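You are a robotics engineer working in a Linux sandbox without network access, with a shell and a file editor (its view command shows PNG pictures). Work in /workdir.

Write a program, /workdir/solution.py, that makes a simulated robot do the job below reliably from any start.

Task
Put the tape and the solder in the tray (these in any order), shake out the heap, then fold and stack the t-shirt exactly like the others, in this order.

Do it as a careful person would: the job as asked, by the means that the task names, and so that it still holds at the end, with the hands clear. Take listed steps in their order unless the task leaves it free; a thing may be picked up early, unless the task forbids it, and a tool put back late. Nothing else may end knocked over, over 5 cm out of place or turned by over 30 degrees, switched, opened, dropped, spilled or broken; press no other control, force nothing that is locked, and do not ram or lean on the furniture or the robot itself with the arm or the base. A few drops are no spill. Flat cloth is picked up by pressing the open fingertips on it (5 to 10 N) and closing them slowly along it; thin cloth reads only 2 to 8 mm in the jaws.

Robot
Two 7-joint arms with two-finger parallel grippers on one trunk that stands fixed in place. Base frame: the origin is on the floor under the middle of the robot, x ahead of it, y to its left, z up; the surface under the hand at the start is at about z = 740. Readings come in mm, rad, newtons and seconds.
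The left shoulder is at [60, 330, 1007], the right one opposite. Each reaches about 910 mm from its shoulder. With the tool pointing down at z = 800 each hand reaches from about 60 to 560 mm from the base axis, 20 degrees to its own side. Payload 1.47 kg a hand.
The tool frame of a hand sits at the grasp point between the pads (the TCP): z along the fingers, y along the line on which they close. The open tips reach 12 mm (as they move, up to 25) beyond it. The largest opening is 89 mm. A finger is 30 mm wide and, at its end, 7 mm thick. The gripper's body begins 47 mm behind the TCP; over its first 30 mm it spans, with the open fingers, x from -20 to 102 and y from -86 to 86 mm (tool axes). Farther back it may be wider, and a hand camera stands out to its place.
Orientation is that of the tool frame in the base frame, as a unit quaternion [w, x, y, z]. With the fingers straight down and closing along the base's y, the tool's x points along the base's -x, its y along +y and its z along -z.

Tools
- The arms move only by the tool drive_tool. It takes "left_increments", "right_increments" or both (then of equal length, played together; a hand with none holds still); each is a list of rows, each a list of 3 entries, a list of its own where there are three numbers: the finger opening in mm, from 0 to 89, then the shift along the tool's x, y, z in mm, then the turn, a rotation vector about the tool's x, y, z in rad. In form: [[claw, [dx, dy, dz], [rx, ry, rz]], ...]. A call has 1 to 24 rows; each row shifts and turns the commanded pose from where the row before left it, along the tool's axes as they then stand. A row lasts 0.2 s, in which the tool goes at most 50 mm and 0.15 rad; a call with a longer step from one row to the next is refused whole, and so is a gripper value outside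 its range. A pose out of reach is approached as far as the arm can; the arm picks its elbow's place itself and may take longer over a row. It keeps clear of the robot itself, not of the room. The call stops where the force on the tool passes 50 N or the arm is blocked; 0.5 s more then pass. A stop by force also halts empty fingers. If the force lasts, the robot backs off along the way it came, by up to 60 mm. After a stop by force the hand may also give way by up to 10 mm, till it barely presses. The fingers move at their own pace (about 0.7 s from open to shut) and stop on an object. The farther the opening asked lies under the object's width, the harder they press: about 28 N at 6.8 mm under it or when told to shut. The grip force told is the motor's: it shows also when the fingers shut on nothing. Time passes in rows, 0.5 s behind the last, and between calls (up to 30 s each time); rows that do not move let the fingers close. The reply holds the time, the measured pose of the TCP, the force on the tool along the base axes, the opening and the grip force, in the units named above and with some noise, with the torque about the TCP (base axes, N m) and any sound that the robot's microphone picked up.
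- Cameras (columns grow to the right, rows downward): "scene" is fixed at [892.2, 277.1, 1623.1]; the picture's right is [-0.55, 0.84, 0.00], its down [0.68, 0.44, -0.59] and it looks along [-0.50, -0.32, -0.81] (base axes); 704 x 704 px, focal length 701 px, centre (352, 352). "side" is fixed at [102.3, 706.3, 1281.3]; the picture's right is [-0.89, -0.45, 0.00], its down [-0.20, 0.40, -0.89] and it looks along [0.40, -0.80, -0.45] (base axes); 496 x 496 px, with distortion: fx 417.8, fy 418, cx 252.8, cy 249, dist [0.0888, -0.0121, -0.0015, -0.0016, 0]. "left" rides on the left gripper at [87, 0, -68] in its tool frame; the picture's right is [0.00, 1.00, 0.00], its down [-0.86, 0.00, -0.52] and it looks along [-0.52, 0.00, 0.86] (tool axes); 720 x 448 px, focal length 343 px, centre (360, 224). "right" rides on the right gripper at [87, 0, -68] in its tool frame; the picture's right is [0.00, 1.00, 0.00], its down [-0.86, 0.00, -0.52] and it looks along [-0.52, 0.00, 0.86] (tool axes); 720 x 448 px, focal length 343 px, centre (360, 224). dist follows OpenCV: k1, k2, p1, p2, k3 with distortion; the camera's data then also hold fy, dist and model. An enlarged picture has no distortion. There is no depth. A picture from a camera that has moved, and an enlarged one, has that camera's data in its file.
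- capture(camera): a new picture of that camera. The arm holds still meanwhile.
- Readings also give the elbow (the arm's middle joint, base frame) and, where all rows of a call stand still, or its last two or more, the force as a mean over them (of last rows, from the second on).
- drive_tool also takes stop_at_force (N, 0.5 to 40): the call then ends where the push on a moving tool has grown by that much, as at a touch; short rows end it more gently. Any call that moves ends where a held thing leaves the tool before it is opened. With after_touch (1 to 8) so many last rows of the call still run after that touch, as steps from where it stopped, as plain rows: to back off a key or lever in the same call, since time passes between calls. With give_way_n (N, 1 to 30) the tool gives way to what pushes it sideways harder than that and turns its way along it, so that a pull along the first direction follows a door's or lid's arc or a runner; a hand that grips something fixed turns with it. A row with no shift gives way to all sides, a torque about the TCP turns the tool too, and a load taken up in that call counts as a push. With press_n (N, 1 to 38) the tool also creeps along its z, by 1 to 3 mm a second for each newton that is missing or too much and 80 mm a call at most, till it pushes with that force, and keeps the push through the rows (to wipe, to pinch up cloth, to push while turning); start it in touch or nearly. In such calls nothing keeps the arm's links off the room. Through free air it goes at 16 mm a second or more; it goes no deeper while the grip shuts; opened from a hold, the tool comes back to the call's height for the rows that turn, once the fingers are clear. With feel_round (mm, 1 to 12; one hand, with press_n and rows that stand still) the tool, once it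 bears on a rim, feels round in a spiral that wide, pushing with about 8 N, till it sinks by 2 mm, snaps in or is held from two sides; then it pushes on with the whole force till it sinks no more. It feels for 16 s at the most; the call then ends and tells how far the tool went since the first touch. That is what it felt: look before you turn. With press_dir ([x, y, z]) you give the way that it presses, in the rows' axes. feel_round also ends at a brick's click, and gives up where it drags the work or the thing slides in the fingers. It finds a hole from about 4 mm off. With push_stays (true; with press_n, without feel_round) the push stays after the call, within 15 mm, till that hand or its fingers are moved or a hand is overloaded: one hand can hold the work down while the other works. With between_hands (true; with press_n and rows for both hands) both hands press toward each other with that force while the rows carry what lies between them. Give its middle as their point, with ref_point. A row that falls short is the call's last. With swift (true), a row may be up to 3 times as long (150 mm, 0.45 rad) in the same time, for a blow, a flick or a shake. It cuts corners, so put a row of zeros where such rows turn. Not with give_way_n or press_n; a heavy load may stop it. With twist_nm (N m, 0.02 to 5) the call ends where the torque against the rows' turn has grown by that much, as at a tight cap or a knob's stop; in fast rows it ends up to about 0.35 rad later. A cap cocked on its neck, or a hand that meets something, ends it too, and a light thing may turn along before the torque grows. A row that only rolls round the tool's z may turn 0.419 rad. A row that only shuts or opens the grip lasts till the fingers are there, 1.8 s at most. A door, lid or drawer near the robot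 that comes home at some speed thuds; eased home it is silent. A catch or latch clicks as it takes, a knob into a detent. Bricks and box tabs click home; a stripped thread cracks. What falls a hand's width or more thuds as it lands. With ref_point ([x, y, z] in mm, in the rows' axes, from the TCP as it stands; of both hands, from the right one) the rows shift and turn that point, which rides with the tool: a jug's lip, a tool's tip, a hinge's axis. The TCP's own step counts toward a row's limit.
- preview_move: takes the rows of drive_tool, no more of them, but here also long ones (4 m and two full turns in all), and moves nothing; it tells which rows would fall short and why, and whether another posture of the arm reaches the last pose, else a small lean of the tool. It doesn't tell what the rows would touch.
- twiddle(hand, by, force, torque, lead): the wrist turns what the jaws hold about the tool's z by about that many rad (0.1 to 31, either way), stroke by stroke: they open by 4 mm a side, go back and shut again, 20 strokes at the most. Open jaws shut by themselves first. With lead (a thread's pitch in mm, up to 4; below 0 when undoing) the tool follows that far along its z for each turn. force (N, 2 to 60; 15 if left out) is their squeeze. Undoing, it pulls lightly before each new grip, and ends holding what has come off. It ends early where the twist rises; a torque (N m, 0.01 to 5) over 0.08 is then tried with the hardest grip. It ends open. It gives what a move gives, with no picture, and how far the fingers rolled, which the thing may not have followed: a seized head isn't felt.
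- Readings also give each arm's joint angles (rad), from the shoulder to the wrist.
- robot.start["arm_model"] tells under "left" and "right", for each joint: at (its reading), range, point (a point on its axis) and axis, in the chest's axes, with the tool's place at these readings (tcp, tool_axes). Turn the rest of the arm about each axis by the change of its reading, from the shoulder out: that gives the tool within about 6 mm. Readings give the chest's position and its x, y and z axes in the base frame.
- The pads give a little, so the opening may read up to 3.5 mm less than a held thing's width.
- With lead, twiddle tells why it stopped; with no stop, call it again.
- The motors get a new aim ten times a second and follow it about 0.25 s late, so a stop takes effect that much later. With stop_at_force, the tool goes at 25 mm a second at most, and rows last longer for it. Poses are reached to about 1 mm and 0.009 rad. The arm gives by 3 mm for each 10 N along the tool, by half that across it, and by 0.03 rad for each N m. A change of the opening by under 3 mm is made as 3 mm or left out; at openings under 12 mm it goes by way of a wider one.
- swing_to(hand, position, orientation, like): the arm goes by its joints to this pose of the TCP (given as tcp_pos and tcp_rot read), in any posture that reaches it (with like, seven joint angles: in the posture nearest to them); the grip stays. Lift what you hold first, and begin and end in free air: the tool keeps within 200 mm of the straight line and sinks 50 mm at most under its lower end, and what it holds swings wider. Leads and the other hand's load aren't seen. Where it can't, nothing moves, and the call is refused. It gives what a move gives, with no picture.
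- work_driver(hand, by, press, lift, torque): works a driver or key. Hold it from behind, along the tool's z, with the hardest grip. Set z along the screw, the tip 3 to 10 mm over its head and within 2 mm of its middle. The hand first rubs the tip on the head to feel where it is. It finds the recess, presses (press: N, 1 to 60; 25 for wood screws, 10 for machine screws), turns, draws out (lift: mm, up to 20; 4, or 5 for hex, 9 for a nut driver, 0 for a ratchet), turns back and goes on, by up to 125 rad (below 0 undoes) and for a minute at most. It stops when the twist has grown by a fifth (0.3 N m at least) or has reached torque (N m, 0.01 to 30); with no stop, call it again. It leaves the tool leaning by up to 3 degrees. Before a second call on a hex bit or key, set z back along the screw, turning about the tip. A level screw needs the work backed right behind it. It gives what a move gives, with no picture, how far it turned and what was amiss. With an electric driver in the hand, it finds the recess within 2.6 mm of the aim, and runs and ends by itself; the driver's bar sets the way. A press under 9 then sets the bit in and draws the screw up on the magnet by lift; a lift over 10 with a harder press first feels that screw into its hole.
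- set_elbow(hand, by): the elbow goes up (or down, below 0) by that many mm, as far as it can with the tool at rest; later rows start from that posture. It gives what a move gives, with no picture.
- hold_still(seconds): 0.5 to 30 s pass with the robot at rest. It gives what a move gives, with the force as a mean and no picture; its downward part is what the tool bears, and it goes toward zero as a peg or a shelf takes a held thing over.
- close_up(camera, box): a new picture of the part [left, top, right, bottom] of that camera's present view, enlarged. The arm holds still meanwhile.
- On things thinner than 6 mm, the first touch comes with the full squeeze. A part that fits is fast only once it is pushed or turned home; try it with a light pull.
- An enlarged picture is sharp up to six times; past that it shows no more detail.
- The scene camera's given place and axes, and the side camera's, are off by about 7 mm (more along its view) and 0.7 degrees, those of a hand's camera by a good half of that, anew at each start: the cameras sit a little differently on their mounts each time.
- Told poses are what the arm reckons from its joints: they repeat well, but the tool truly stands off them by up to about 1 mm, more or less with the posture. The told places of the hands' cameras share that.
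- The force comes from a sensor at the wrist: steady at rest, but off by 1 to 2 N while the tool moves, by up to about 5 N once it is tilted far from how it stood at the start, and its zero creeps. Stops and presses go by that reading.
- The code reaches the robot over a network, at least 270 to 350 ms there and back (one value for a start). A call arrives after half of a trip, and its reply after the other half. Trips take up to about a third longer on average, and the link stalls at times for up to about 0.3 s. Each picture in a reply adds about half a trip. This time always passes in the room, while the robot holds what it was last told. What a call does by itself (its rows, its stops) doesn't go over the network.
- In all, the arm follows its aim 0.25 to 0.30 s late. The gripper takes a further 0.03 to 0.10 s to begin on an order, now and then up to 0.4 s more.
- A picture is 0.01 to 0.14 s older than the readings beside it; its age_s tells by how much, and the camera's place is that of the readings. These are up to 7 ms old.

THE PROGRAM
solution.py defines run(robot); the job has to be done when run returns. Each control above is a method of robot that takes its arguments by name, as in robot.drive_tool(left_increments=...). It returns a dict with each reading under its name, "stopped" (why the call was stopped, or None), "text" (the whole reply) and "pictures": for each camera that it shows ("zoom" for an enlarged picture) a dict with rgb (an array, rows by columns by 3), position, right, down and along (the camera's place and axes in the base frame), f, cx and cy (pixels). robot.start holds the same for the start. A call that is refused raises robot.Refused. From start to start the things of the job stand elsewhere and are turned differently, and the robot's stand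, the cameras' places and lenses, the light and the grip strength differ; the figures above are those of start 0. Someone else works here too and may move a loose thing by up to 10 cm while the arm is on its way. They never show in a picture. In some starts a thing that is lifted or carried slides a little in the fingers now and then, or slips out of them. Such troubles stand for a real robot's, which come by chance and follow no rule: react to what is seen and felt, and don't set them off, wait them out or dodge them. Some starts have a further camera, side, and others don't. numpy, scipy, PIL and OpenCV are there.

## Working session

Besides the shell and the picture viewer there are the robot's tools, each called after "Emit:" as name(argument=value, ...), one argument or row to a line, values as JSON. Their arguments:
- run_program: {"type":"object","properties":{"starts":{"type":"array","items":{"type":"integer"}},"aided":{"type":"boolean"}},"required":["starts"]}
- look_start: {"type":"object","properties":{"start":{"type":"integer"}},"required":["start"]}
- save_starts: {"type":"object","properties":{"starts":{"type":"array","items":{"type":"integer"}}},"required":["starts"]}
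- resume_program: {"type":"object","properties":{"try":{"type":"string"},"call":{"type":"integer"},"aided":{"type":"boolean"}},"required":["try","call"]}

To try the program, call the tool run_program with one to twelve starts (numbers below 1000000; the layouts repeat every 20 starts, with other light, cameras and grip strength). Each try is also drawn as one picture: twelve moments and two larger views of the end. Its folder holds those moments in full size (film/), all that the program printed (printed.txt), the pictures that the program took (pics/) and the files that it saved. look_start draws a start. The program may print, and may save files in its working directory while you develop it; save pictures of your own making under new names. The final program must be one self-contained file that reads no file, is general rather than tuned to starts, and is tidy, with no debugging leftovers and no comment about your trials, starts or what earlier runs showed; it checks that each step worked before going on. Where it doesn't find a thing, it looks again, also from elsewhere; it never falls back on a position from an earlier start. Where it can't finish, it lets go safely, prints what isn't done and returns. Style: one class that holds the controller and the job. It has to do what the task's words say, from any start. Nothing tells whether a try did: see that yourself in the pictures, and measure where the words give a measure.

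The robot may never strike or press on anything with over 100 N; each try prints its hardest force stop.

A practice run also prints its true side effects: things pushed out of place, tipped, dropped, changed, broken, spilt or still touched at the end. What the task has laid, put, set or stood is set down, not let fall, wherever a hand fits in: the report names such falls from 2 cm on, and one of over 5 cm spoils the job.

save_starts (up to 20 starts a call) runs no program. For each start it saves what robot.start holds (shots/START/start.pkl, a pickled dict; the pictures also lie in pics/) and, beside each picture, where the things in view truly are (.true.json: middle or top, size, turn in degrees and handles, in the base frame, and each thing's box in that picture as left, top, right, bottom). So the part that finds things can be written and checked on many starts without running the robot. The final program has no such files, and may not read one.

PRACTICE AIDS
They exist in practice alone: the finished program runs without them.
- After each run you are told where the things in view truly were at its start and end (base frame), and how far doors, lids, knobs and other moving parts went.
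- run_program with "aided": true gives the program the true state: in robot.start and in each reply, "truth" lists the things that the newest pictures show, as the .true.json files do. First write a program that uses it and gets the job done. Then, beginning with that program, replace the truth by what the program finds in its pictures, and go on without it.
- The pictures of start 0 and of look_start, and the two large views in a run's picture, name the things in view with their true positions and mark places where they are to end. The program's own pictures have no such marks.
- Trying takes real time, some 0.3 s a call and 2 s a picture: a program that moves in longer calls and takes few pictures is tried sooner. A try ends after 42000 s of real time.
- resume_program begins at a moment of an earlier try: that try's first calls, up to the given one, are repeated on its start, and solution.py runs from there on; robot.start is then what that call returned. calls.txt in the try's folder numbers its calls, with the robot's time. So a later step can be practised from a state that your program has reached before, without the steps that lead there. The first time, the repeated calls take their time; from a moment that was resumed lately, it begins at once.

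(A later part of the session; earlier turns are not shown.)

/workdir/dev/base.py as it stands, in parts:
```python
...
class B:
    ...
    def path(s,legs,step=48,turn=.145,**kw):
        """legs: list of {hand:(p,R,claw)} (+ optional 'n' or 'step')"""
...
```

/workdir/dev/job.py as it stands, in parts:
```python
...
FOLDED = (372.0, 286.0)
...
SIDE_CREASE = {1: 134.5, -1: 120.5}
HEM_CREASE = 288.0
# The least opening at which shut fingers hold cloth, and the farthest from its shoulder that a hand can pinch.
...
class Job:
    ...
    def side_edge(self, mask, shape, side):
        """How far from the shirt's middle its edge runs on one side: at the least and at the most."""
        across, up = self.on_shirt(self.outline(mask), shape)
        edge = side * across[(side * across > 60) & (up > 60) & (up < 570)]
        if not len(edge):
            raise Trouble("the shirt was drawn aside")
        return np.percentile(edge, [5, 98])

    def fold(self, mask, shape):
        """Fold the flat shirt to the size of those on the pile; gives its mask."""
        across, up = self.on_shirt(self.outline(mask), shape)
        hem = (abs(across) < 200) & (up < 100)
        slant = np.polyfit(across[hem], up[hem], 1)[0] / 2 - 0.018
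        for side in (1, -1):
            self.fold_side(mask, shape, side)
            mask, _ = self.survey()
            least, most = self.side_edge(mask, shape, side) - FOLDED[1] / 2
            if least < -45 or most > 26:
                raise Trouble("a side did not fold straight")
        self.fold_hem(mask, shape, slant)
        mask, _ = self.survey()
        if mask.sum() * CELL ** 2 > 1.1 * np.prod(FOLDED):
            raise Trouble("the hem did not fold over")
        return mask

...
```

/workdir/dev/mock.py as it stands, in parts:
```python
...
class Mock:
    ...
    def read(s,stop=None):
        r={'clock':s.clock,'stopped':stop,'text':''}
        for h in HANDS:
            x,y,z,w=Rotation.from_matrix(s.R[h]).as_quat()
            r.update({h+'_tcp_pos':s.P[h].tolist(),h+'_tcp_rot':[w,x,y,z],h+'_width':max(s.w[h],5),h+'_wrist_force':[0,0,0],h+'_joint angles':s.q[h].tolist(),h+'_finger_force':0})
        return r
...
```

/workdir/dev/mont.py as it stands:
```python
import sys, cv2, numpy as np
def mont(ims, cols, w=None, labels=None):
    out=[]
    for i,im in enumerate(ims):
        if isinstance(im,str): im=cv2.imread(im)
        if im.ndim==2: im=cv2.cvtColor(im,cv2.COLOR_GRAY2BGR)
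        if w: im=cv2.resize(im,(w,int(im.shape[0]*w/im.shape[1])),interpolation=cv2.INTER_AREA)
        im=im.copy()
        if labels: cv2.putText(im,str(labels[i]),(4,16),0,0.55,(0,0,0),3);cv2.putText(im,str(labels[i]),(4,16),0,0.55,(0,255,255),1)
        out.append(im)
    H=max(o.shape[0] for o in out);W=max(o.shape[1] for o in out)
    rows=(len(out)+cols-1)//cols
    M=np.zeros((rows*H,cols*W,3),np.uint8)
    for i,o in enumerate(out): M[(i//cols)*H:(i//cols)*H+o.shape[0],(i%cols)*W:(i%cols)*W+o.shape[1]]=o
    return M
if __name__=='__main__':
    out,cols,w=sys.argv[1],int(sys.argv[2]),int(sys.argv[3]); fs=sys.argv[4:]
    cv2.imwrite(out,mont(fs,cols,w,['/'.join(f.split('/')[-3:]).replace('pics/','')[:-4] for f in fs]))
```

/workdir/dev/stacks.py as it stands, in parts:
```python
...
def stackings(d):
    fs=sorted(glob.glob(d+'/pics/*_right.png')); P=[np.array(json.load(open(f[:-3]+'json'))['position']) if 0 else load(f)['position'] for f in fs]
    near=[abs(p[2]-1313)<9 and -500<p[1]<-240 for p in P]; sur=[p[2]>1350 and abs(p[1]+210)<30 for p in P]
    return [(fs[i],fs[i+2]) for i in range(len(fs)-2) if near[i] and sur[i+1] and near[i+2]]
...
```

```bash
cd /workdir; python - <<'EOF'
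s=open('dev/job.py').read()
def rep(a,b):
    global s
    assert s.count(a)==1,(s.count(a),a)
    s=s.replace(a,b)
rep("[0] / 2 - 0.018\n","[0] / 2\n")
rep("HEM_CREASE = 288.0","HEM_CREASE = 292.0")
rep('''            least, most = self.side_edge(mask, shape, side) - FOLDED[1] / 2
            if least < -45 or most > 26:
''','''            least, most = self.side_edge(mask, shape, side)
            if least < FOLDED[1] / 2 - 45 or most > SIDE_CREASE[side] + 30:
''')
open('dev/job.py','w').write(s)
EOF
diff dev/job_v11.py dev/job.py; cp dev/job.py solution.py; cp dev/job.py dev/job_v12.py; python -c "import solution"; grep -c . runs/044_start55/calls.txt
```

```text
37c37
< HEM_CREASE = 288.0
---
> HEM_CREASE = 292.0
952c952
<         slant = np.polyfit(across[hem], up[hem], 1)[0] / 2 - 0.018
---
>         slant = np.polyfit(across[hem], up[hem], 1)[0] / 2
956,957c956,957
<             least, most = self.side_edge(mask, shape, side) - FOLDED[1] / 2
<             if least < -45 or most > 26:
---
>             least, most = self.side_edge(mask, shape, side)
>             if least < FOLDED[1] / 2 - 45 or most > SIDE_CREASE[side] + 30:
284
```

Emit:
run_program(
  starts=[64,65,66,67,68,69,70,71,72,73,74,75],
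  aided=false,
)

```text
start 64: the program ran to its end; ended at 685 s after 272 calls; force stops 0; side effects: none; picture: runs/045_start64/film.png
truly, at the start (base frame, mm): tape middle [354.0, -44.0, 749.0], turned -87.0 degrees; tray top [465.0, 98.0, 744.0], turned -80.0 degrees; solder middle [350.0, -426.0, 752.0], turned 119.0 degrees; red t-shirt middle [646.0, -241.0, 779.0], its own corners (two of the hem, then the upper outer ends) [[774.0, -246.0, 742.0], [634.0, -275.0, 741.0], [749.0, -133.0, 742.0], [731.0, -308.0, 741.0]], the middle of its top edge [512.0, -209.0, 744.0], 13% lying open; tray middle [465.0, 98.0, 753.0], turned -80.0 degrees
truly, at the end (base frame, mm): tape middle [460.0, 123.0, 753.0], turned -87.0 degrees; tray top [466.0, 97.0, 744.0], turned -80.0 degrees; solder middle [488.0, 70.0, 756.0], turned 119.0 degrees; red t-shirt middle [480.0, -674.0, 793.0], its own corners (two of the hem, then the upper outer ends) [[608.0, -617.0, 781.0], [596.0, -731.0, 798.0], [594.0, -776.0, 794.0], [559.0, -571.0, 798.0]], the middle of its top edge [665.0, -665.0, 781.0], 29% lying open; tray middle [466.0, 97.0, 753.0], turned -80.0 degrees; folded red t-shirt middle [497.0, -666.0, 769.0], turned -90.0 degrees
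shaking out: stopped in row 15 (right hand): the held thing left the tool; the commanded pose is now the measured one
The job is done.

start 65: the program ran to its end; ended at 467 s after 215 calls; force stops 0; side effects: none; picture: runs/045_start65/film.png
truly, at the start (base frame, mm): tape middle [345.0, -86.0, 749.0], turned -66.0 degrees; tray top [458.0, 103.0, 744.0], turned -74.0 degrees; solder middle [369.0, -415.0, 752.0], turned 102.0 degrees; red t-shirt middle [651.0, -219.0, 793.0], its own corners (two of the hem, then the upper outer ends) [[556.0, -192.0, 742.0], [605.0, -210.0, 741.0], [553.0, -300.0, 753.0], [573.0, -267.0, 744.0]], the middle of its top edge [675.0, -217.0, 833.0], 12% lying open; tray middle [458.0, 103.0, 753.0], turned -74.0 degrees
truly, at the end (base frame, mm): tape middle [454.0, 128.0, 753.0], turned -65.0 degrees; tray top [462.0, 102.0, 744.0], turned -73.0 degrees; solder middle [488.0, 78.0, 756.0], turned 90.0 degrees; red t-shirt middle [545.0, -683.0, 792.0], its own corners (two of the hem, then the upper outer ends) [[664.0, -634.0, 787.0], [654.0, -768.0, 781.0], [643.0, -776.0, 791.0], [636.0, -579.0, 795.0]], the middle of its top edge [740.0, -683.0, 781.0], 30% lying open; tray middle [462.0, 102.0, 753.0], turned -73.0 degrees; folded red t-shirt middle [555.0, -674.0, 769.0], turned -94.0 degrees
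The job is done.

start 66: the program ran to its end; ended at 507 s after 213 calls; force stops 0; side effects: none; picture: runs/045_start66/film.png
truly, at the start (base frame, mm): tape middle [348.0, -52.0, 749.0], turned -59.0 degrees; tray top [418.0, 139.0, 744.0], turned -67.0 degrees; solder middle [367.0, -414.0, 752.0], turned 96.0 degrees; red t-shirt middle [646.0, -219.0, 779.0], its own corners (two of the hem, then the upper outer ends) [[518.0, -214.0, 742.0], [658.0, -184.0, 741.0], [543.0, -326.0, 742.0], [561.0, -151.0, 741.0]], the middle of its top edge [781.0, -251.0, 744.0], 13% lying open; tray middle [418.0, 139.0, 753.0], turned -67.0 degrees
truly, at the end (base frame, mm): tape middle [410.0, 160.0, 753.0], turned -57.0 degrees; tray top [422.0, 136.0, 744.0], turned -66.0 degrees; solder middle [450.0, 116.0, 756.0], turned 97.0 degrees; red t-shirt middle [522.0, -672.0, 794.0], its own corners (two of the hem, then the upper outer ends) [[624.0, -590.0, 794.0], [633.0, -701.0, 786.0], [649.0, -747.0, 798.0], [611.0, -606.0, 805.0]], the middle of its top edge [699.0, -623.0, 781.0], 28% lying open; tray middle [422.0, 136.0, 753.0], turned -66.0 degrees; folded red t-shirt middle [537.0, -663.0, 769.0], turned -76.0 degrees
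The job is done.

start 67: the program ran to its end; ended at 1762 s after 661 calls; force stops 0; side effects: none; picture: runs/045_start67/film.png
truly, at the start (base frame, mm): tape middle [380.0, -46.0, 749.0], turned -57.0 degrees; tray top [406.0, 91.0, 744.0], turned -99.0 degrees; solder middle [405.0, -417.0, 752.0], turned 90.0 degrees; red t-shirt middle [651.0, -219.0, 793.0], its own corners (two of the hem, then the upper outer ends) [[556.0, -192.0, 742.0], [605.0, -211.0, 741.0], [553.0, -301.0, 753.0], [573.0, -267.0, 744.0]], the middle of its top edge [675.0, -218.0, 833.0], 12% lying open; tray middle [406.0, 91.0, 753.0], turned -99.0 degrees
truly, at the end (base frame, mm): tape middle [409.0, 115.0, 753.0], turned -56.0 degrees; tray top [407.0, 88.0, 744.0], turned -97.0 degrees; solder middle [420.0, 53.0, 756.0], turned 92.0 degrees; red t-shirt middle [536.0, -693.0, 794.0], its own corners (two of the hem, then the upper outer ends) [[651.0, -600.0, 785.0], [656.0, -740.0, 786.0], [649.0, -735.0, 800.0], [617.0, -631.0, 802.0]], the middle of its top edge [718.0, -656.0, 781.0], 29% lying open; tray middle [407.0, 88.0, 753.0], turned -97.0 degrees; folded red t-shirt middle [555.0, -688.0, 769.0], turned -83.0 degrees
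shirt: it is not the size of the others, its edges are not over theirs, something sticks out, it is not square
shirt: its edges are not over theirs
The job is done.

start 68: the program ran to its end; ended at 516 s after 223 calls; force stops 0; side effects: none; picture: runs/045_start68/film.png
truly, at the start (base frame, mm): tape middle [365.0, -44.0, 749.0], turned -76.0 degrees; tray top [404.0, 90.0, 744.0], turned -80.0 degrees; solder middle [379.0, -450.0, 752.0], turned 110.0 degrees; red t-shirt middle [646.0, -219.0, 779.0], its own corners (two of the hem, then the upper outer ends) [[518.0, -214.0, 742.0], [658.0, -184.0, 741.0], [543.0, -326.0, 742.0], [561.0, -151.0, 741.0]], the middle of its top edge [781.0, -251.0, 744.0], 13% lying open; tray middle [404.0, 90.0, 753.0], turned -80.0 degrees
truly, at the end (base frame, mm): tape middle [401.0, 115.0, 753.0], turned -77.0 degrees; tray top [407.0, 90.0, 744.0], turned -79.0 degrees; solder middle [430.0, 63.0, 756.0], turned 110.0 degrees; red t-shirt middle [499.0, -672.0, 796.0], its own corners (two of the hem, then the upper outer ends) [[625.0, -589.0, 784.0], [606.0, -721.0, 784.0], [604.0, -709.0, 800.0], [581.0, -635.0, 792.0]], the middle of its top edge [689.0, -675.0, 782.0], 27% lying open; tray middle [407.0, 90.0, 753.0], turned -79.0 degrees; folded red t-shirt middle [519.0, -666.0, 769.0], turned -91.0 degrees
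tape: the grip is empty
The job is done.

start 69: the program ran to its end; ended at 508 s after 214 calls; force stops 0; side effects: none; picture: runs/045_start69/film.png
truly, at the start (base frame, mm): tape middle [337.0, -50.0, 749.0], turned -81.0 degrees; tray top [459.0, 87.0, 744.0], turned -75.0 degrees; solder middle [388.0, -409.0, 752.0], turned 103.0 degrees; red t-shirt middle [646.0, -219.0, 779.0], its own corners (two of the hem, then the upper outer ends) [[518.0, -214.0, 742.0], [658.0, -184.0, 741.0], [543.0, -326.0, 742.0], [561.0, -151.0, 741.0]], the middle of its top edge [781.0, -251.0, 744.0], 13% lying open; tray middle [459.0, 87.0, 753.0], turned -75.0 degrees
truly, at the end (base frame, mm): tape middle [458.0, 110.0, 753.0], turned -79.0 degrees; tray top [464.0, 88.0, 744.0], turned -74.0 degrees; solder middle [492.0, 60.0, 756.0], turned 103.0 degrees; red t-shirt middle [519.0, -681.0, 794.0], its own corners (two of the hem, then the upper outer ends) [[636.0, -618.0, 786.0], [636.0, -768.0, 784.0], [603.0, -716.0, 800.0], [604.0, -632.0, 802.0]], the middle of its top edge [708.0, -670.0, 786.0], 30% lying open; tray middle [464.0, 88.0, 753.0], turned -74.0 degrees; folded red t-shirt middle [541.0, -670.0, 769.0], turned -89.0 degrees
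The job is done.

start 70: the program ran to its end; ended at 991 s after 404 calls; force stops 0; side effects: none; picture: runs/045_start70/film.png
truly, at the start (base frame, mm): tape middle [380.0, -84.0, 749.0], turned -94.0 degrees; tray top [399.0, 81.0, 744.0], turned -108.0 degrees; solder middle [353.0, -474.0, 752.0], turned 111.0 degrees; red t-shirt middle [646.0, -219.0, 779.0], its own corners (two of the hem, then the upper outer ends) [[518.0, -214.0, 742.0], [658.0, -184.0, 741.0], [543.0, -326.0, 742.0], [561.0, -151.0, 741.0]], the middle of its top edge [781.0, -251.0, 744.0], 13% lying open; tray middle [399.0, 81.0, 753.0], turned -108.0 degrees
truly, at the end (base frame, mm): tape middle [413.0, 107.0, 753.0], turned -93.0 degrees; tray top [404.0, 81.0, 744.0], turned -107.0 degrees; solder middle [411.0, 46.0, 756.0], turned 108.0 degrees; red t-shirt middle [489.0, -713.0, 796.0], its own corners (two of the hem, then the upper outer ends) [[625.0, -659.0, 795.0], [610.0, -809.0, 799.0], [593.0, -795.0, 809.0], [571.0, -633.0, 805.0]], the middle of its top edge [665.0, -689.0, 781.0], 26% lying open; tray middle [404.0, 81.0, 753.0], turned -107.0 degrees; folded red t-shirt middle [511.0, -702.0, 769.0], turned -89.0 degrees
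solder: stopped in row 5 (right hand): the held thing left the tool; the commanded pose is now the measured one
shaking out: the right hand holds no cloth
shirt: its edges are not over theirs
The job is done.

start 71: the program ran to its end; ended at 1304 s after 493 calls; force stops 0; side effects: none; picture: runs/045_start71/film.png
truly, at the start (base frame, mm): tape middle [356.0, -37.0, 749.0], turned -68.0 degrees; tray top [418.0, 134.0, 744.0], turned -107.0 degrees; solder middle [377.0, -440.0, 752.0], turned 84.0 degrees; red t-shirt middle [641.0, -241.0, 793.0], its own corners (two of the hem, then the upper outer ends) [[736.0, -268.0, 742.0], [687.0, -249.0, 741.0], [739.0, -159.0, 753.0], [719.0, -193.0, 744.0]], the middle of its top edge [617.0, -242.0, 833.0], 12% lying open; tray middle [418.0, 134.0, 753.0], turned -107.0 degrees
truly, at the end (base frame, mm): tape middle [428.0, 160.0, 753.0], turned -68.0 degrees; tray top [420.0, 133.0, 744.0], turned -107.0 degrees; solder middle [429.0, 98.0, 756.0], turned 85.0 degrees; red t-shirt middle [480.0, -691.0, 794.0], its own corners (two of the hem, then the upper outer ends) [[597.0, -622.0, 791.0], [588.0, -778.0, 787.0], [592.0, -794.0, 787.0], [557.0, -592.0, 799.0]], the middle of its top edge [663.0, -683.0, 781.0], 28% lying open; tray middle [420.0, 133.0, 753.0], turned -107.0 degrees; folded red t-shirt middle [498.0, -689.0, 769.0], turned -88.0 degrees
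shaking out: the right hand holds no cloth
shaking out: the right hand holds no cloth
shirt: its collar is out of place
The job is done.

start 72: the program ran to its end; ended at 451 s after 200 calls; force stops 0; side effects: none; picture: runs/045_start72/film.png
truly, at the start (base frame, mm): tape middle [346.0, -86.0, 749.0], turned -107.0 degrees; tray top [454.0, 84.0, 744.0], turned -73.0 degrees; solder middle [373.0, -408.0, 752.0], turned 71.0 degrees; red t-shirt middle [651.0, -219.0, 793.0], its own corners (two of the hem, then the upper outer ends) [[556.0, -192.0, 742.0], [605.0, -210.0, 741.0], [553.0, -300.0, 753.0], [573.0, -267.0, 744.0]], the middle of its top edge [675.0, -217.0, 833.0], 12% lying open; tray middle [454.0, 84.0, 753.0], turned -73.0 degrees
truly, at the end (base frame, mm): tape middle [450.0, 110.0, 753.0], turned -107.0 degrees; tray top [457.0, 84.0, 744.0], turned -72.0 degrees; solder middle [483.0, 62.0, 756.0], turned 71.0 degrees; red t-shirt middle [522.0, -717.0, 794.0], its own corners (two of the hem, then the upper outer ends) [[650.0, -657.0, 786.0], [637.0, -766.0, 790.0], [625.0, -765.0, 806.0], [619.0, -631.0, 798.0]], the middle of its top edge [707.0, -713.0, 781.0], 28% lying open; tray middle [457.0, 84.0, 753.0], turned -72.0 degrees; folded red t-shirt middle [537.0, -711.0, 769.0], turned -86.0 degrees
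The job is done.

start 73: the program ran to its end; ended at 525 s after 221 calls; force stops 0; side effects: none; picture: runs/045_start73/film.png
truly, at the start (base frame, mm): tape middle [366.0, -41.0, 749.0], turned -96.0 degrees; tray top [431.0, 116.0, 744.0], turned -73.0 degrees; solder middle [402.0, -467.0, 752.0], turned 117.0 degrees; red t-shirt middle [641.0, -241.0, 793.0], its own corners (two of the hem, then the upper outer ends) [[736.0, -268.0, 742.0], [687.0, -249.0, 741.0], [739.0, -159.0, 753.0], [719.0, -193.0, 744.0]], the middle of its top edge [617.0, -242.0, 833.0], 12% lying open; tray middle [431.0, 116.0, 753.0], turned -73.0 degrees
truly, at the end (base frame, mm): tape middle [426.0, 140.0, 753.0], turned -95.0 degrees; tray top [434.0, 116.0, 744.0], turned -73.0 degrees; solder middle [459.0, 89.0, 756.0], turned 117.0 degrees; red t-shirt middle [528.0, -688.0, 793.0], its own corners (two of the hem, then the upper outer ends) [[656.0, -650.0, 784.0], [628.0, -797.0, 795.0], [599.0, -807.0, 807.0], [643.0, -617.0, 799.0]], the middle of its top edge [708.0, -723.0, 781.0], 29% lying open; tray middle [434.0, 116.0, 753.0], turned -73.0 degrees; folded red t-shirt middle [545.0, -683.0, 769.0], turned -97.0 degrees
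The job is done.

start 74: the program ran to its end; ended at 443 s after 198 calls; force stops 0; side effects: none; picture: runs/045_start74/film.png
truly, at the start (base frame, mm): tape middle [339.0, -41.0, 749.0], turned -100.0 degrees; tray top [472.0, 78.0, 744.0], turned -112.0 degrees; solder middle [402.0, -423.0, 752.0], turned 103.0 degrees; red t-shirt middle [651.0, -219.0, 793.0], its own corners (two of the hem, then the upper outer ends) [[556.0, -192.0, 742.0], [605.0, -210.0, 741.0], [553.0, -300.0, 753.0], [573.0, -267.0, 744.0]], the middle of its top edge [675.0, -217.0, 833.0], 12% lying open; tray middle [472.0, 78.0, 753.0], turned -112.0 degrees
truly, at the end (base frame, mm): tape middle [480.0, 103.0, 753.0], turned -98.0 degrees; tray top [472.0, 79.0, 744.0], turned -112.0 degrees; solder middle [474.0, 43.0, 756.0], turned 104.0 degrees; red t-shirt middle [542.0, -675.0, 793.0], its own corners (two of the hem, then the upper outer ends) [[673.0, -617.0, 785.0], [672.0, -741.0, 789.0], [654.0, -735.0, 801.0], [619.0, -610.0, 802.0]], the middle of its top edge [715.0, -660.0, 781.0], 28% lying open; tray middle [472.0, 79.0, 753.0], turned -112.0 degrees; folded red t-shirt middle [570.0, -667.0, 769.0], turned -87.0 degrees
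The job is done.

start 75: the program ran to its end; ended at 508 s after 221 calls; force stops 0; side effects: none; picture: runs/045_start75/film.png
truly, at the start (base frame, mm): tape middle [408.0, -21.0, 749.0], turned -79.0 degrees; tray top [402.0, 140.0, 744.0], turned -89.0 degrees; solder middle [395.0, -452.0, 752.0], turned 121.0 degrees; red t-shirt middle [646.0, -241.0, 779.0], its own corners (two of the hem, then the upper outer ends) [[774.0, -246.0, 742.0], [634.0, -275.0, 741.0], [749.0, -133.0, 742.0], [731.0, -308.0, 741.0]], the middle of its top edge [512.0, -209.0, 744.0], 13% lying open; tray middle [402.0, 140.0, 753.0], turned -89.0 degrees
truly, at the end (base frame, mm): tape middle [403.0, 165.0, 753.0], turned -78.0 degrees; tray top [405.0, 139.0, 744.0], turned -89.0 degrees; solder middle [424.0, 111.0, 756.0], turned 122.0 degrees; red t-shirt middle [497.0, -721.0, 794.0], its own corners (two of the hem, then the upper outer ends) [[596.0, -668.0, 783.0], [613.0, -813.0, 789.0], [592.0, -841.0, 798.0], [605.0, -697.0, 788.0]], the middle of its top edge [691.0, -739.0, 781.0], 28% lying open; tray middle [405.0, 139.0, 753.0], turned -89.0 degrees; folded red t-shirt middle [507.0, -706.0, 769.0], turned -95.0 degrees
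The job is done.
```

```bash
cd /workdir; cat > dev/t045.txt <<'EOF'
64 497 -666 -90
65 555 -674 -94
66 537 -663 -76
67 555 -688 -83
68 519 -666 -91
69 541 -670 -89
70 511 -702 -89
71 498 -689 -88
72 537 -711 -86
73 545 -683 -97
74 570 -667 -87
75 507 -706 -95
EOF
python dev/ends.py view/en045.png 045 dev/t045.txt; python dev/acc.py 045; python dev/stacks.py view/st045.png 045 >/dev/null; python dev/folds.py x 045
```

```text
045_start64 mount [-1,2,-8] tilt 3.4 print [-12,-2] far 184 near 187 L [136,141] R [146,148] box [371,289] rect [288,372]
045_start65 mount [-1,-2,-3] tilt 5.4 print [15,-6] far 194 near 180 L [129,136] R [154,159] box [374,295] rect [293,375]
045_start66 mount [-2,0,-2] tilt -0.8 print [0,-2] far 183 near 183 L [139,144] R [135,144] box [366,288] rect [287,366]
045_start67 mount [3,1,-1] tilt 5.2 print [-6,6] far 184 near 191 L [141,144] R [146,154] box [375,298] rect [299,372]
045_start68 mount [2,-1,2] tilt 1.6 print [0,-5] far 184 near 185 L [131,135] R [135,143] box [369,278] rect [276,370]
045_start69 mount [-2,4,-6] tilt 1.6 print [-8,-10] far 182 near 190 L [128,134] R [154,161] box [372,295] rect [294,370]
045_start70 mount [1,0,1] tilt 4.2 print [-12,-2] far 176 near 184 L [132,135] R [146,148] box [360,283] rect [283,360]
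045_start71 mount [2,-2,1] tilt 3.2 print [2,-2] far 191 near 183 L [139,143] R [136,146] box [374,289] rect [288,374]
045_start72 mount [1,-1,-7] tilt -0.4 print [1,-7] far 188 near 183 L [135,137] R [143,151] box [371,288] rect [288,370]
045_start73 mount [-2,0,-4] tilt -4.4 print [-2,-14] far 183 near 181 L [138,143] R [155,162] box [364,305] rect [298,363]
045_start74 mount [1,-4,13] tilt 3.2 print [-27,-2] far 166 near 197 L [138,141] R [143,152] box [363,293] rect [293,362]
045_start75 mount [1,1,-4] tilt -0.6 print [12,-20] far 189 near 180 L [128,133] R [154,161] box [369,294] rect [294,369]
045_start64 0 larger [-3,2] beyond [[1,0],[-5,2]] stick [7,4] along -7 across 2 tilt 2.8 fill 0.894 | pile tilt -0.7
045_start65 0 larger [-1,6] beyond [[5,-2],[-7,8]] stick [9,5] along 13 across 8 tilt 4.4 fill 0.902 | pile tilt -0.6
045_start66 0 larger [-10,2] beyond [[-5,3],[-5,-1]] stick [8,10] along -0 across -4 tilt -1.7 fill 0.886 | pile tilt -1.4
045_start67 0 larger [7,22] beyond [[8,19],[-1,4]] stick [15,8] along 2 across 7 tilt 4.6 fill 0.854 | pile tilt -1.2
045_start67 1 larger [4,15] beyond [[8,20],[-4,-5]] stick [8,4] along 15 across 4 tilt 1.4 fill 0.891 | pile tilt -0.2
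045_start67 2 larger [2,10] beyond [[-3,3],[5,6]] stick [5,9] along -6 across 7 tilt 4.1 fill 0.877 | pile tilt -0.7
045_start68 0 larger [-6,-7] beyond [[-2,-1],[-4,-6]] stick [9,6] along 1 across -2 tilt 0.4 fill 0.893 | pile tilt -1.0
045_start69 0 larger [-4,5] beyond [[-2,-2],[-2,7]] stick [7,6] along -5 across 3 tilt 0.0 fill 0.899 | pile tilt -1.1
045_start70 0 larger [7,14] beyond [[9,-3],[-1,17]] stick [5,10] along 6 across 0 tilt -0.1 fill 0.878 | pile tilt 0.3
045_start70 1 larger [-10,-2] beyond [[-12,-3],[2,1]] stick [5,6] along -14 across 4 tilt 3.8 fill 0.901 | pile tilt -0.1
045_start71 0 larger [-9,11] beyond [[-10,13],[1,-2]] stick [8,6] along -14 across 17 tilt 3.9 fill 0.891 | pile tilt -0.6
045_start71 1 larger [-2,3] beyond [[2,4],[-4,-1]] stick [10,8] along 2 across -4 tilt 1.4 fill 0.880 | pile tilt -1.3
045_start72 0 larger [-7,-4] beyond [[-3,-5],[-5,2]] stick [3,7] along -1 across -3 tilt 0.5 fill 0.913 | pile tilt -0.1
045_start73 0 larger [-13,14] beyond [[-5,3],[-8,12]] stick [9,6] along -1 across -4 tilt -3.6 fill 0.894 | pile tilt -0.2
045_start74 0 larger [-12,4] beyond [[-14,-1],[2,4]] stick [3,9] along -21 across 1 tilt 2.2 fill 0.900 | pile tilt -1.4
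045_start75 0 larger [-6,3] beyond [[2,-5],[-8,8]] stick [4,8] along 13 across -7 tilt -2.3 fill 0.909 | pile tilt -1.0
045_start64.0 head 91.0 hem -0.1 fold -2.0@349 L [118,131,135,133,133,134] R [110,118,127,125,118,109] pack L [134,133,133,136] R [144,135,131,125]
045_start65.0 head 90.9 hem -1.8 fold -3.6@335 L [118,130,138,136,135,138] R [123,131,134,128,123,122] pack L [137,134,133,140] R [151,146,133,124]
045_start66.0 head 91.2 hem -0.9 fold -1.8@347 L [122,126,127,124,119,128] R [112,126,129,125,125,130] pack L [128,128,121,130] R [140,133,123,132]
045_start67.0 head 89.8 hem 1.0 fold 2.5@330 L [119,130,136,134,135,135] R [115,124,132,130,135,127] pack L [132,134,135,135] R [138,134,133,129]
045_start67.1 head 88.3 hem 0.8 fold 0.6@340 L [115,129,133,130,133,132] R [115,121,123,116,111,107] pack L [131,127,132,134] R [139,133,118,116]
045_start68.0 head 91.2 hem -0.3 fold 0.0@343 L [115,128,130,127,120,118] R [115,124,128,119,112,111] pack L [136,133,126,122] R [134,125,116,115]
045_start69.0 head 90.2 hem -0.7 fold -1.6@336 L [120,129,133,132,130,122] R [124,131,137,131,122,120] pack L [133,132,132,126] R [151,145,132,120]
045_start70.0 head 91.1 hem -0.8 fold 3.7@330 L [125,135,140,136,134,133] R [108,121,135,140,143,147] pack L [149,144,139,139] R [137,138,143,148]
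045_start70.1 head 92.3 hem -0.9 fold -4.3@355 L [129,134,137,134,133,134] R [110,120,129,126,123,115] pack L [136,137,136,138] R [148,143,133,121]
045_start71.0 head 89.2 hem 1.3 fold 0.4@354 L [105,123,129,129,128,131] R [111,121,131,131,124,121] pack L [130,129,128,135] R [150,145,132,131]
045_start71.1 head 92.0 hem 0.0 fold 2.6@336 L [130,139,141,136,137,141] R [108,119,127,128,126,126] pack L [147,146,141,145] R [134,130,132,132]
045_start72.0 head 91.6 hem -0.6 fold 1.2@339 L [129,135,140,138,136,133] R [99,114,124,121,117,115] pack L [142,142,142,135] R [130,125,119,115]
045_start73.0 head 90.8 hem 0.6 fold 0.1@339 L [130,132,140,136,136,137] R [98,118,130,135,134,131] pack L [147,143,138,137] R [135,139,140,139]
045_start75.0 head 90.3 hem -0.0 fold -3.6@332 L [126,127,129,124,120,118] R [108,119,129,130,132,126] pack L [130,128,124,124] R [136,134,134,128]
```

View /workdir/view/en045.png

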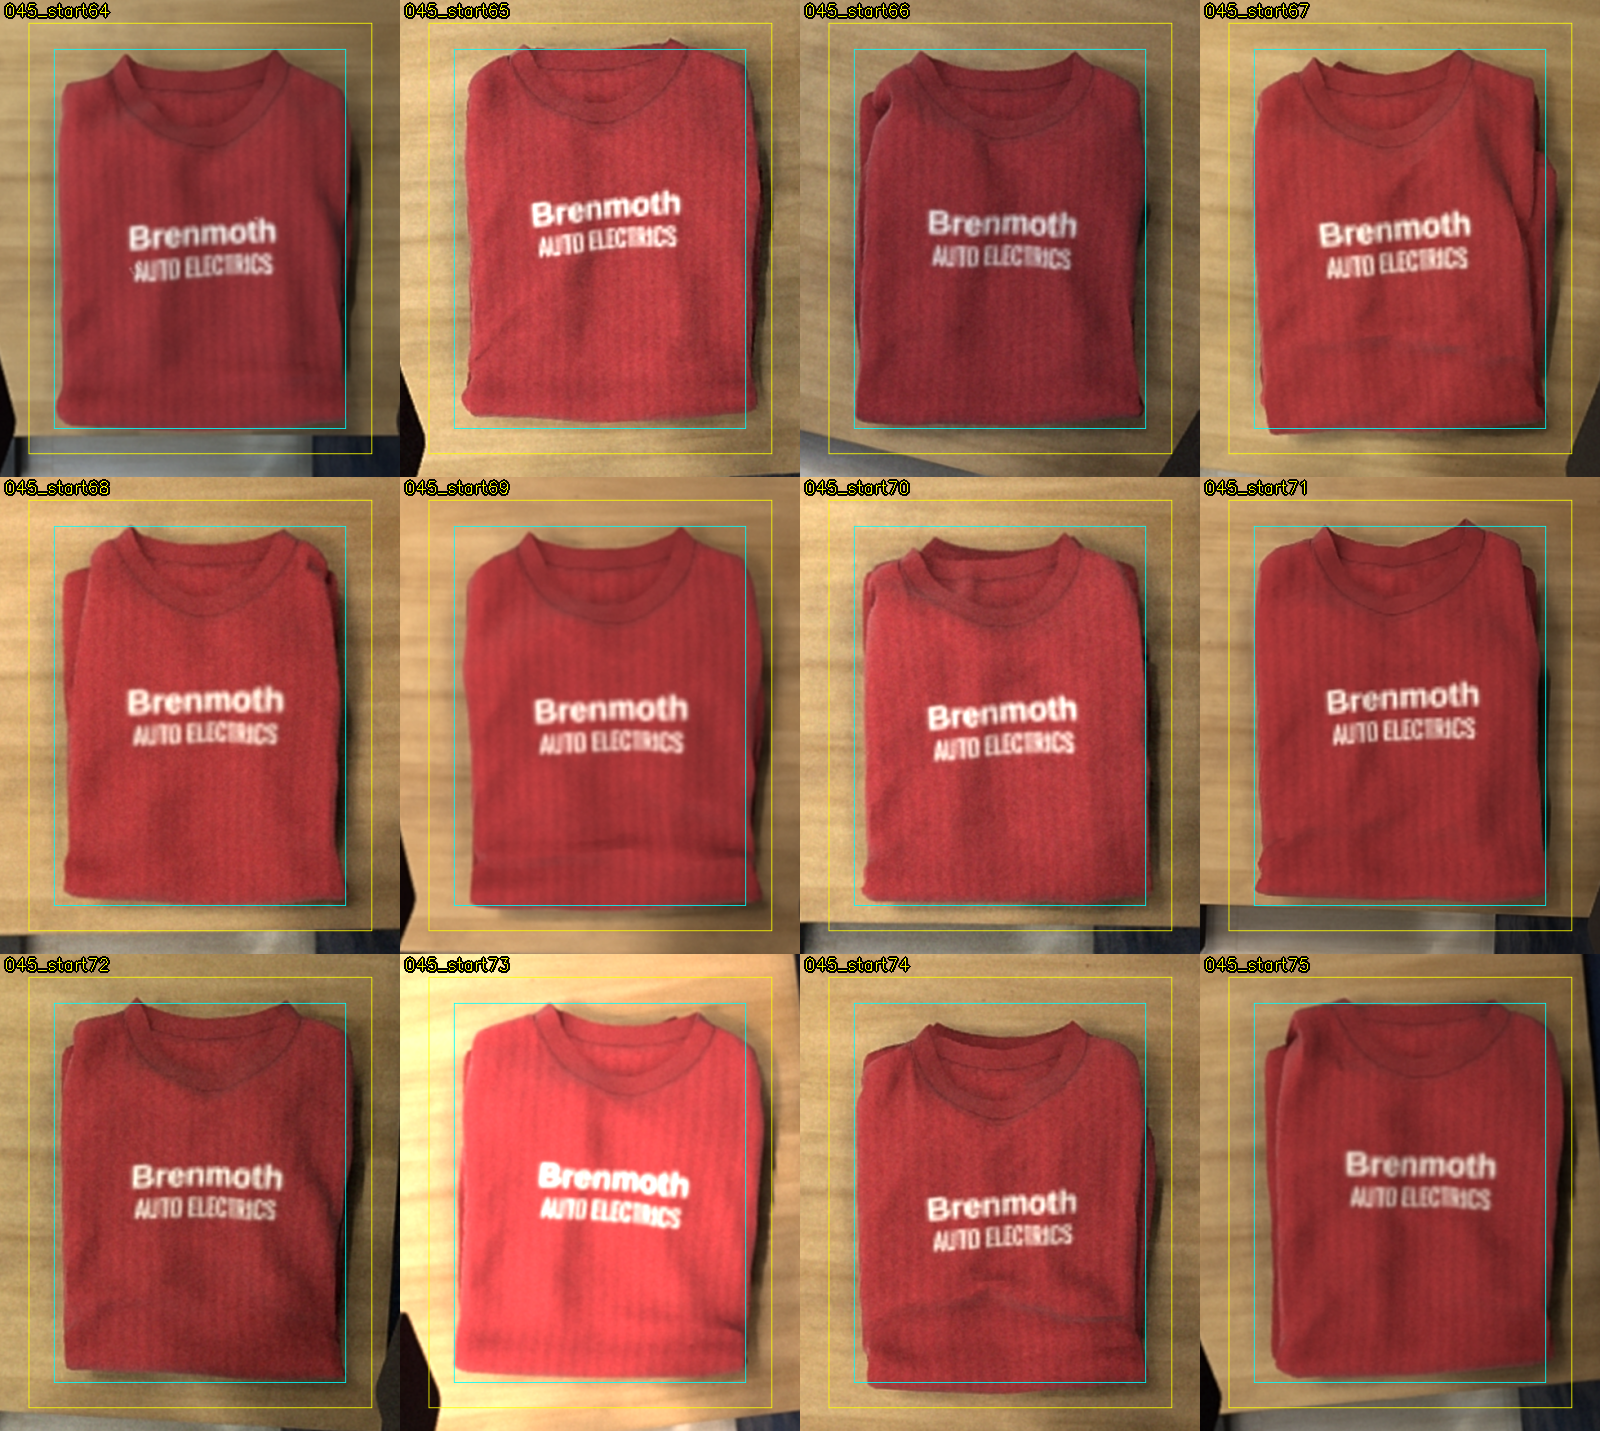

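```bash
cd /workdir; for d in runs/041*; do echo $d $(grep -o "'top_z': [0-9.]*" $d/log.txt | awk '{printf "%s ", $2}'); done; grep -h "   pile" runs/042*/log.txt | head -14; grep -n "" runs/045_start72/calls.txt | sed -n 135,182p | cut -c1-150
```

```text
runs/041_start20 900.0 934.0 779.0 945.0 797.0 963.0 770.0 939.0 782.0 779.0 760.0 773.0 774.0 803.0 821.0 821.0 821.0
runs/041_start21 900.0 945.0 773.0 778.0 767.0 772.0 781.0 802.0 819.0 819.0 819.0
runs/041_start22 859.0
runs/041_start23 900.0 945.0 774.0 778.0 761.0 772.0 774.0 798.0 824.0 824.0 824.0
runs/041_start27 900.0 948.0 834.0 962.0 803.0 774.0 769.0 791.0 791.0 808.0 818.0 818.0 818.0
runs/041_start28 859.0 954.0 790.0 783.0 776.0 776.0 776.0 811.0 820.0 843.0 943.0 796.0 949.0 784.0 777.0 767.0 773.0
runs/041_start30 859.0
runs/041_start32 900.0 944.0 782.0 787.0 760.0 770.0 779.0 809.0 824.0 824.0 824.0
runs/041_start33 900.0 936.0 787.0 931.0 781.0 778.0 773.0 777.0 777.0 807.0 822.0 822.0 822.0
runs/041_start34 900.0 949.0 779.0 778.0 762.0 774.0 774.0 805.0 831.0 831.0 831.0
runs/041_start36 859.0 970.0 803.0 939.0 780.0 789.0 763.0 777.0 777.0 803.0 817.0 816.0 816.0
runs/041_start39 900.0 944.0 777.0 782.0 764.0 785.0 785.0 816.0 822.0 822.0 822.0
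   pile [541, -685] 1.7 [357, 283] [([544, -685, 769], None)]
   pile [541, -686] 2.2 [356, 283] [([544, -685, 769], None)]
   pile [546, -663] 0.0 [360, 282] [([547, -666, 769], None)]
   pile [545, -663] 0.0 [358, 282] [([547, -666, 769], None)]
   pile [505, -665] 0.0 [358, 282] [([500, -671, 769], None)]
   pile [503, -666] 0.6 [357, 282] [([500, -671, 769], None)]
   pile [565, -672] -5.0 [356, 283] [([571, -675, 769], None)]
   pile [565, -673] -5.1 [357, 283] [([571, -675, 769], None)]
   pile [536, -666] 13.1 [358, 283] [([537, -670, 769], None)]
   pile [535, -666] 13.3 [358, 282] [([537, -670, 769], None)]
   pile [536, -669] -0.4 [357, 281] [([536, -669, 769], None)]
   pile [534, -671] 0.0 [356, 282] [([536, -669, 769], None)]
   pile [508, -702] 1.3 [357, 282] [([510, -705, 769], None)]
   pile [508, -702] 1.4 [357, 283] [([510, -705, 769], None)]
135:135 300.0 s drive_tool
136:136 304.7 s swing_to
137:137 307.7 s drive_tool
138:138 312.6 s drive_tool
139:139 314.2 s drive_tool
140:140 316.9 s drive_tool
141:141 318.2 s hold_still
142:142 318.6 s capture
143:143 319.1 s capture
144:144 322.4 s drive_tool
145:145 322.7 s capture
146:146 328.2 s drive_tool
147:147 330.2 s drive_tool
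148:148 335.3 s drive_tool
149:149 337.4 s drive_tool
150:150 337.7 s capture
151:151 342.7 s drive_tool
152:152 344.8 s drive_tool
153:153 347.9 s drive_tool
154:154 349.9 s drive_tool
155:155 350.3 s capture
156:156 352.6 s drive_tool
157:157 353.9 s hold_still
158:158 354.3 s capture
159:159 354.8 s capture
160:160 358.0 s drive_tool
161:161 361.3 s drive_tool
162:162 367.0 s drive_tool
163:163 372.2 s drive_tool
164:164 374.7 s drive_tool
165:165 378.5 s drive_tool
166:166 378.8 s capture
167:167 380.8 s drive_tool
168:168 381.2 s capture
169:169 386.4 s drive_tool
170:170 388.5 s drive_tool
171:171 394.0 s drive_tool
172:172 395.9 s drive_tool
173:173 396.2 s capture
174:174 401.0 s drive_tool
175:175 403.0 s drive_tool
176:176 406.3 s drive_tool
177:177 408.2 s drive_tool
178:178 408.6 s capture
179:179 410.8 s drive_tool
180:180 412.6 s swing_to
181:181 415.0 s drive_tool
182:182 415.4 s capture
```

```bash
cd /workdir; for s in 20 21 23 32 33 36 39; do echo == $s; grep -E "own_corners|   pile|## stacked" runs/041_start$s/log.txt | tail -9 | sed -e "s/'own_corners': //" -e "s/'lies_open.*//" | cut -c1-190; done
```

```text
== 20
   pile [487, -435] 8.4 [361, 289] [([491, -430, 769], None)]
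   pile [470, -351] 10.6 [361, 290] [([473, -347, 769], None)]
     {'top_z': 821.0, [[565, -266, 781], [566, -402, 791], [572, -416, 795], [537, -250, 809]], 
## stacked []
   pile [467, -350] 9.4 [388, 291] [([473, -347, 769], None)]
     {'top_z': 821.0, [[609, -531, 781], [603, -668, 791], [608, -682, 795], [582, -515, 809]], 
   pile [506, -612] 6.5 [387, 291] [([513, -608, 769], None)]
     {'top_z': 821.0, [[622, -609, 781], [615, -746, 791], [619, -760, 795], [594, -592, 809]], 
   pile [517, -689] 6.0 [387, 291] [([525, -685, 769], None)]
== 21
   pile [489, -418] 10.3 [362, 289] [([493, -412, 769], None)]
   pile [472, -340] 10.6 [360, 289] [([476, -333, 769], None)]
     {'top_z': 819.0, [[586, -290, 785], [580, -419, 784], [569, -386, 788], [508, -250, 794]], 
## stacked []
   pile [466, -344] 8.8 [394, 302] [([476, -333, 769], None)]
     {'top_z': 819.0, [[642, -577, 785], [619, -704, 784], [613, -670, 788], [571, -527, 794]], 
   pile [514, -615] 1.7 [392, 300] [([527, -605, 769], None)]
     {'top_z': 819.0, [[661, -654, 785], [637, -782, 784], [631, -748, 788], [589, -605, 794]], 
   pile [532, -692] 1.5 [393, 301] [([546, -682, 769], None)]
== 23
   pile [494, -432] 6.5 [356, 285] [([496, -431, 769], None)]
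   pile [479, -354] 8.3 [356, 286] [([481, -351, 769], None)]
     {'top_z': 824.0, [[575, -255, 787], [587, -417, 791], [561, -435, 808], [538, -269, 809]], 
## stacked []
   pile [474, -354] 6.4 [369, 299] [([481, -351, 769], None)]
     {'top_z': 824.0, [[633, -546, 787], [612, -707, 791], [583, -719, 808], [594, -552, 809]], 
   pile [514, -624] -5.2 [370, 296] [([522, -621, 769], None)]
     {'top_z': 824.0, [[645, -624, 787], [625, -785, 791], [596, -797, 808], [605, -630, 809]], 
   pile [526, -703] -5.0 [372, 297] [([533, -699, 769], None)]
== 32
   pile [495, -449] 7.8 [352, 281] [([499, -448, 769], None)]
   pile [478, -373] 8.3 [351, 281] [([482, -371, 769], None)]
     {'top_z': 824.0, [[598, -288, 793], [583, -433, 797], [563, -425, 809], [517, -250, 797]], 
## stacked []
   pile [472, -378] 6.5 [370, 297] [([482, -371, 769], None)]
     {'top_z': 824.0, [[649, -553, 792], [622, -697, 797], [603, -687, 809], [573, -510, 796]], 
   pile [516, -634] 2.0 [369, 296] [([528, -627, 769], None)]
     {'top_z': 824.0, [[667, -632, 792], [640, -776, 797], [621, -765, 809], [591, -588, 796]], 
   pile [532, -711] 1.6 [369, 297] [([545, -705, 769], None)]
== 33
   pile [497, -457] 8.4 [359, 287] [([501, -454, 769], None)]
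   pile [474, -379] 9.3 [359, 289] [([479, -375, 769], None)]
     {'top_z': 822.0, [[570, -307, 782], [563, -437, 786], [558, -431, 804], [554, -315, 789]], 
## stacked []
   pile [474, -383] 9.5 [383, 301] [([479, -375, 769], None)]
     {'top_z': 822.0, [[639, -573, 782], [593, -694, 786], [590, -687, 804], [621, -576, 788]], 
   pile [523, -617] -7.5 [383, 302] [([531, -610, 769], None)]
     {'top_z': 822.0, [[666, -652, 782], [619, -772, 786], [617, -765, 804], [648, -654, 788]], 
   pile [550, -695] -8.3 [383, 304] [([558, -688, 769], None)]
== 36
   pile [483, -456] 7.4 [356, 286] [([482, -457, 769], None)]
   pile [477, -376] 7.9 [356, 285] [([476, -376, 769], None)]
     {'top_z': 817.0, [[574, -309, 786], [567, -424, 789], [595, -478, 789], [532, -304, 802]], 
## stacked []
   pile [485, -372] 8.5 [387, 305] [([476, -376, 769], None)]
     {'top_z': 816.0, [[597, -582, 786], [583, -696, 789], [608, -752, 789], [556, -574, 802]], 
   pile [504, -639] 5.6 [388, 306] [([496, -642, 769], None)]
     {'top_z': 816.0, [[605, -659, 786], [591, -774, 789], [616, -829, 789], [563, -652, 802]], 
   pile [511, -718] 6.0 [389, 306] [([504, -720, 769], None)]
== 39
   pile [485, -458] 10.8 [355, 286] [([483, -455, 769], None)]
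   pile [470, -381] 10.0 [355, 286] [([468, -378, 769], None)]
     {'top_z': 822.0, [[562, -316, 787], [569, -490, 792], [584, -419, 792], [543, -320, 803]], 
## stacked []
   pile [477, -380] 11.7 [388, 302] [([468, -378, 769], None)]
     {'top_z': 822.0, [[621, -595, 787], [604, -768, 792], [628, -700, 791], [601, -597, 803]], 
   pile [526, -647] 3.9 [389, 301] [([518, -643, 769], None)]
     {'top_z': 822.0, [[639, -675, 786], [620, -848, 792], [645, -780, 791], [619, -677, 803]], 
   pile [542, -727] 4.0 [390, 301] [([536, -722, 769], None)]
```

```bash
cd /workdir; python - <<'EOF'
import cv2,glob,sys,os
sys.path.insert(0,'dev')
from mont import mont
from stacks import stackings
ims=[];labs=[]
for s in (64,65,68,72,74,75):
    f=stackings(f'runs/045_start{s}')[-1][1]; fs=sorted(glob.glob(f'runs/045_start{s}/pics/*_right.png')); g=fs[fs.index(f)-1]
    im=cv2.imread(g)[170:420,130:370]; im=cv2.resize(im,None,fx=2.6,fy=2.6,interpolation=cv2.INTER_CUBIC); ims.append(cv2.convertScaleAbs(im,alpha=1.4)); labs.append(g[9:])
cv2.imwrite('view/g.png',mont(ims,3,None,labs))
EOF
grep -n "" runs/045_start72/calls.txt | sed -n 118,137p | cut -c1-150
```

```text
118:118 264.6 s hold_still
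119:119 264.9 s capture
120:120 265.4 s capture
121:121 269.1 s drive_tool
122:122 274.8 s drive_tool
123:123 276.2 s set_elbow
124:124 278.7 s drive_tool
125:125 280.5 s drive_tool
126:126 282.3 s drive_tool
127:127 284.1 s drive_tool
128:128 287.0 s drive_tool
129:129 288.4 s hold_still
130:130 288.8 s capture
131:131 289.3 s capture
132:132 292.4 s drive_tool
133:133 294.2 s drive_tool
134:134 298.2 s swing_to
135:135 300.0 s drive_tool
136:136 304.7 s swing_to
137:137 307.7 s drive_tool
```

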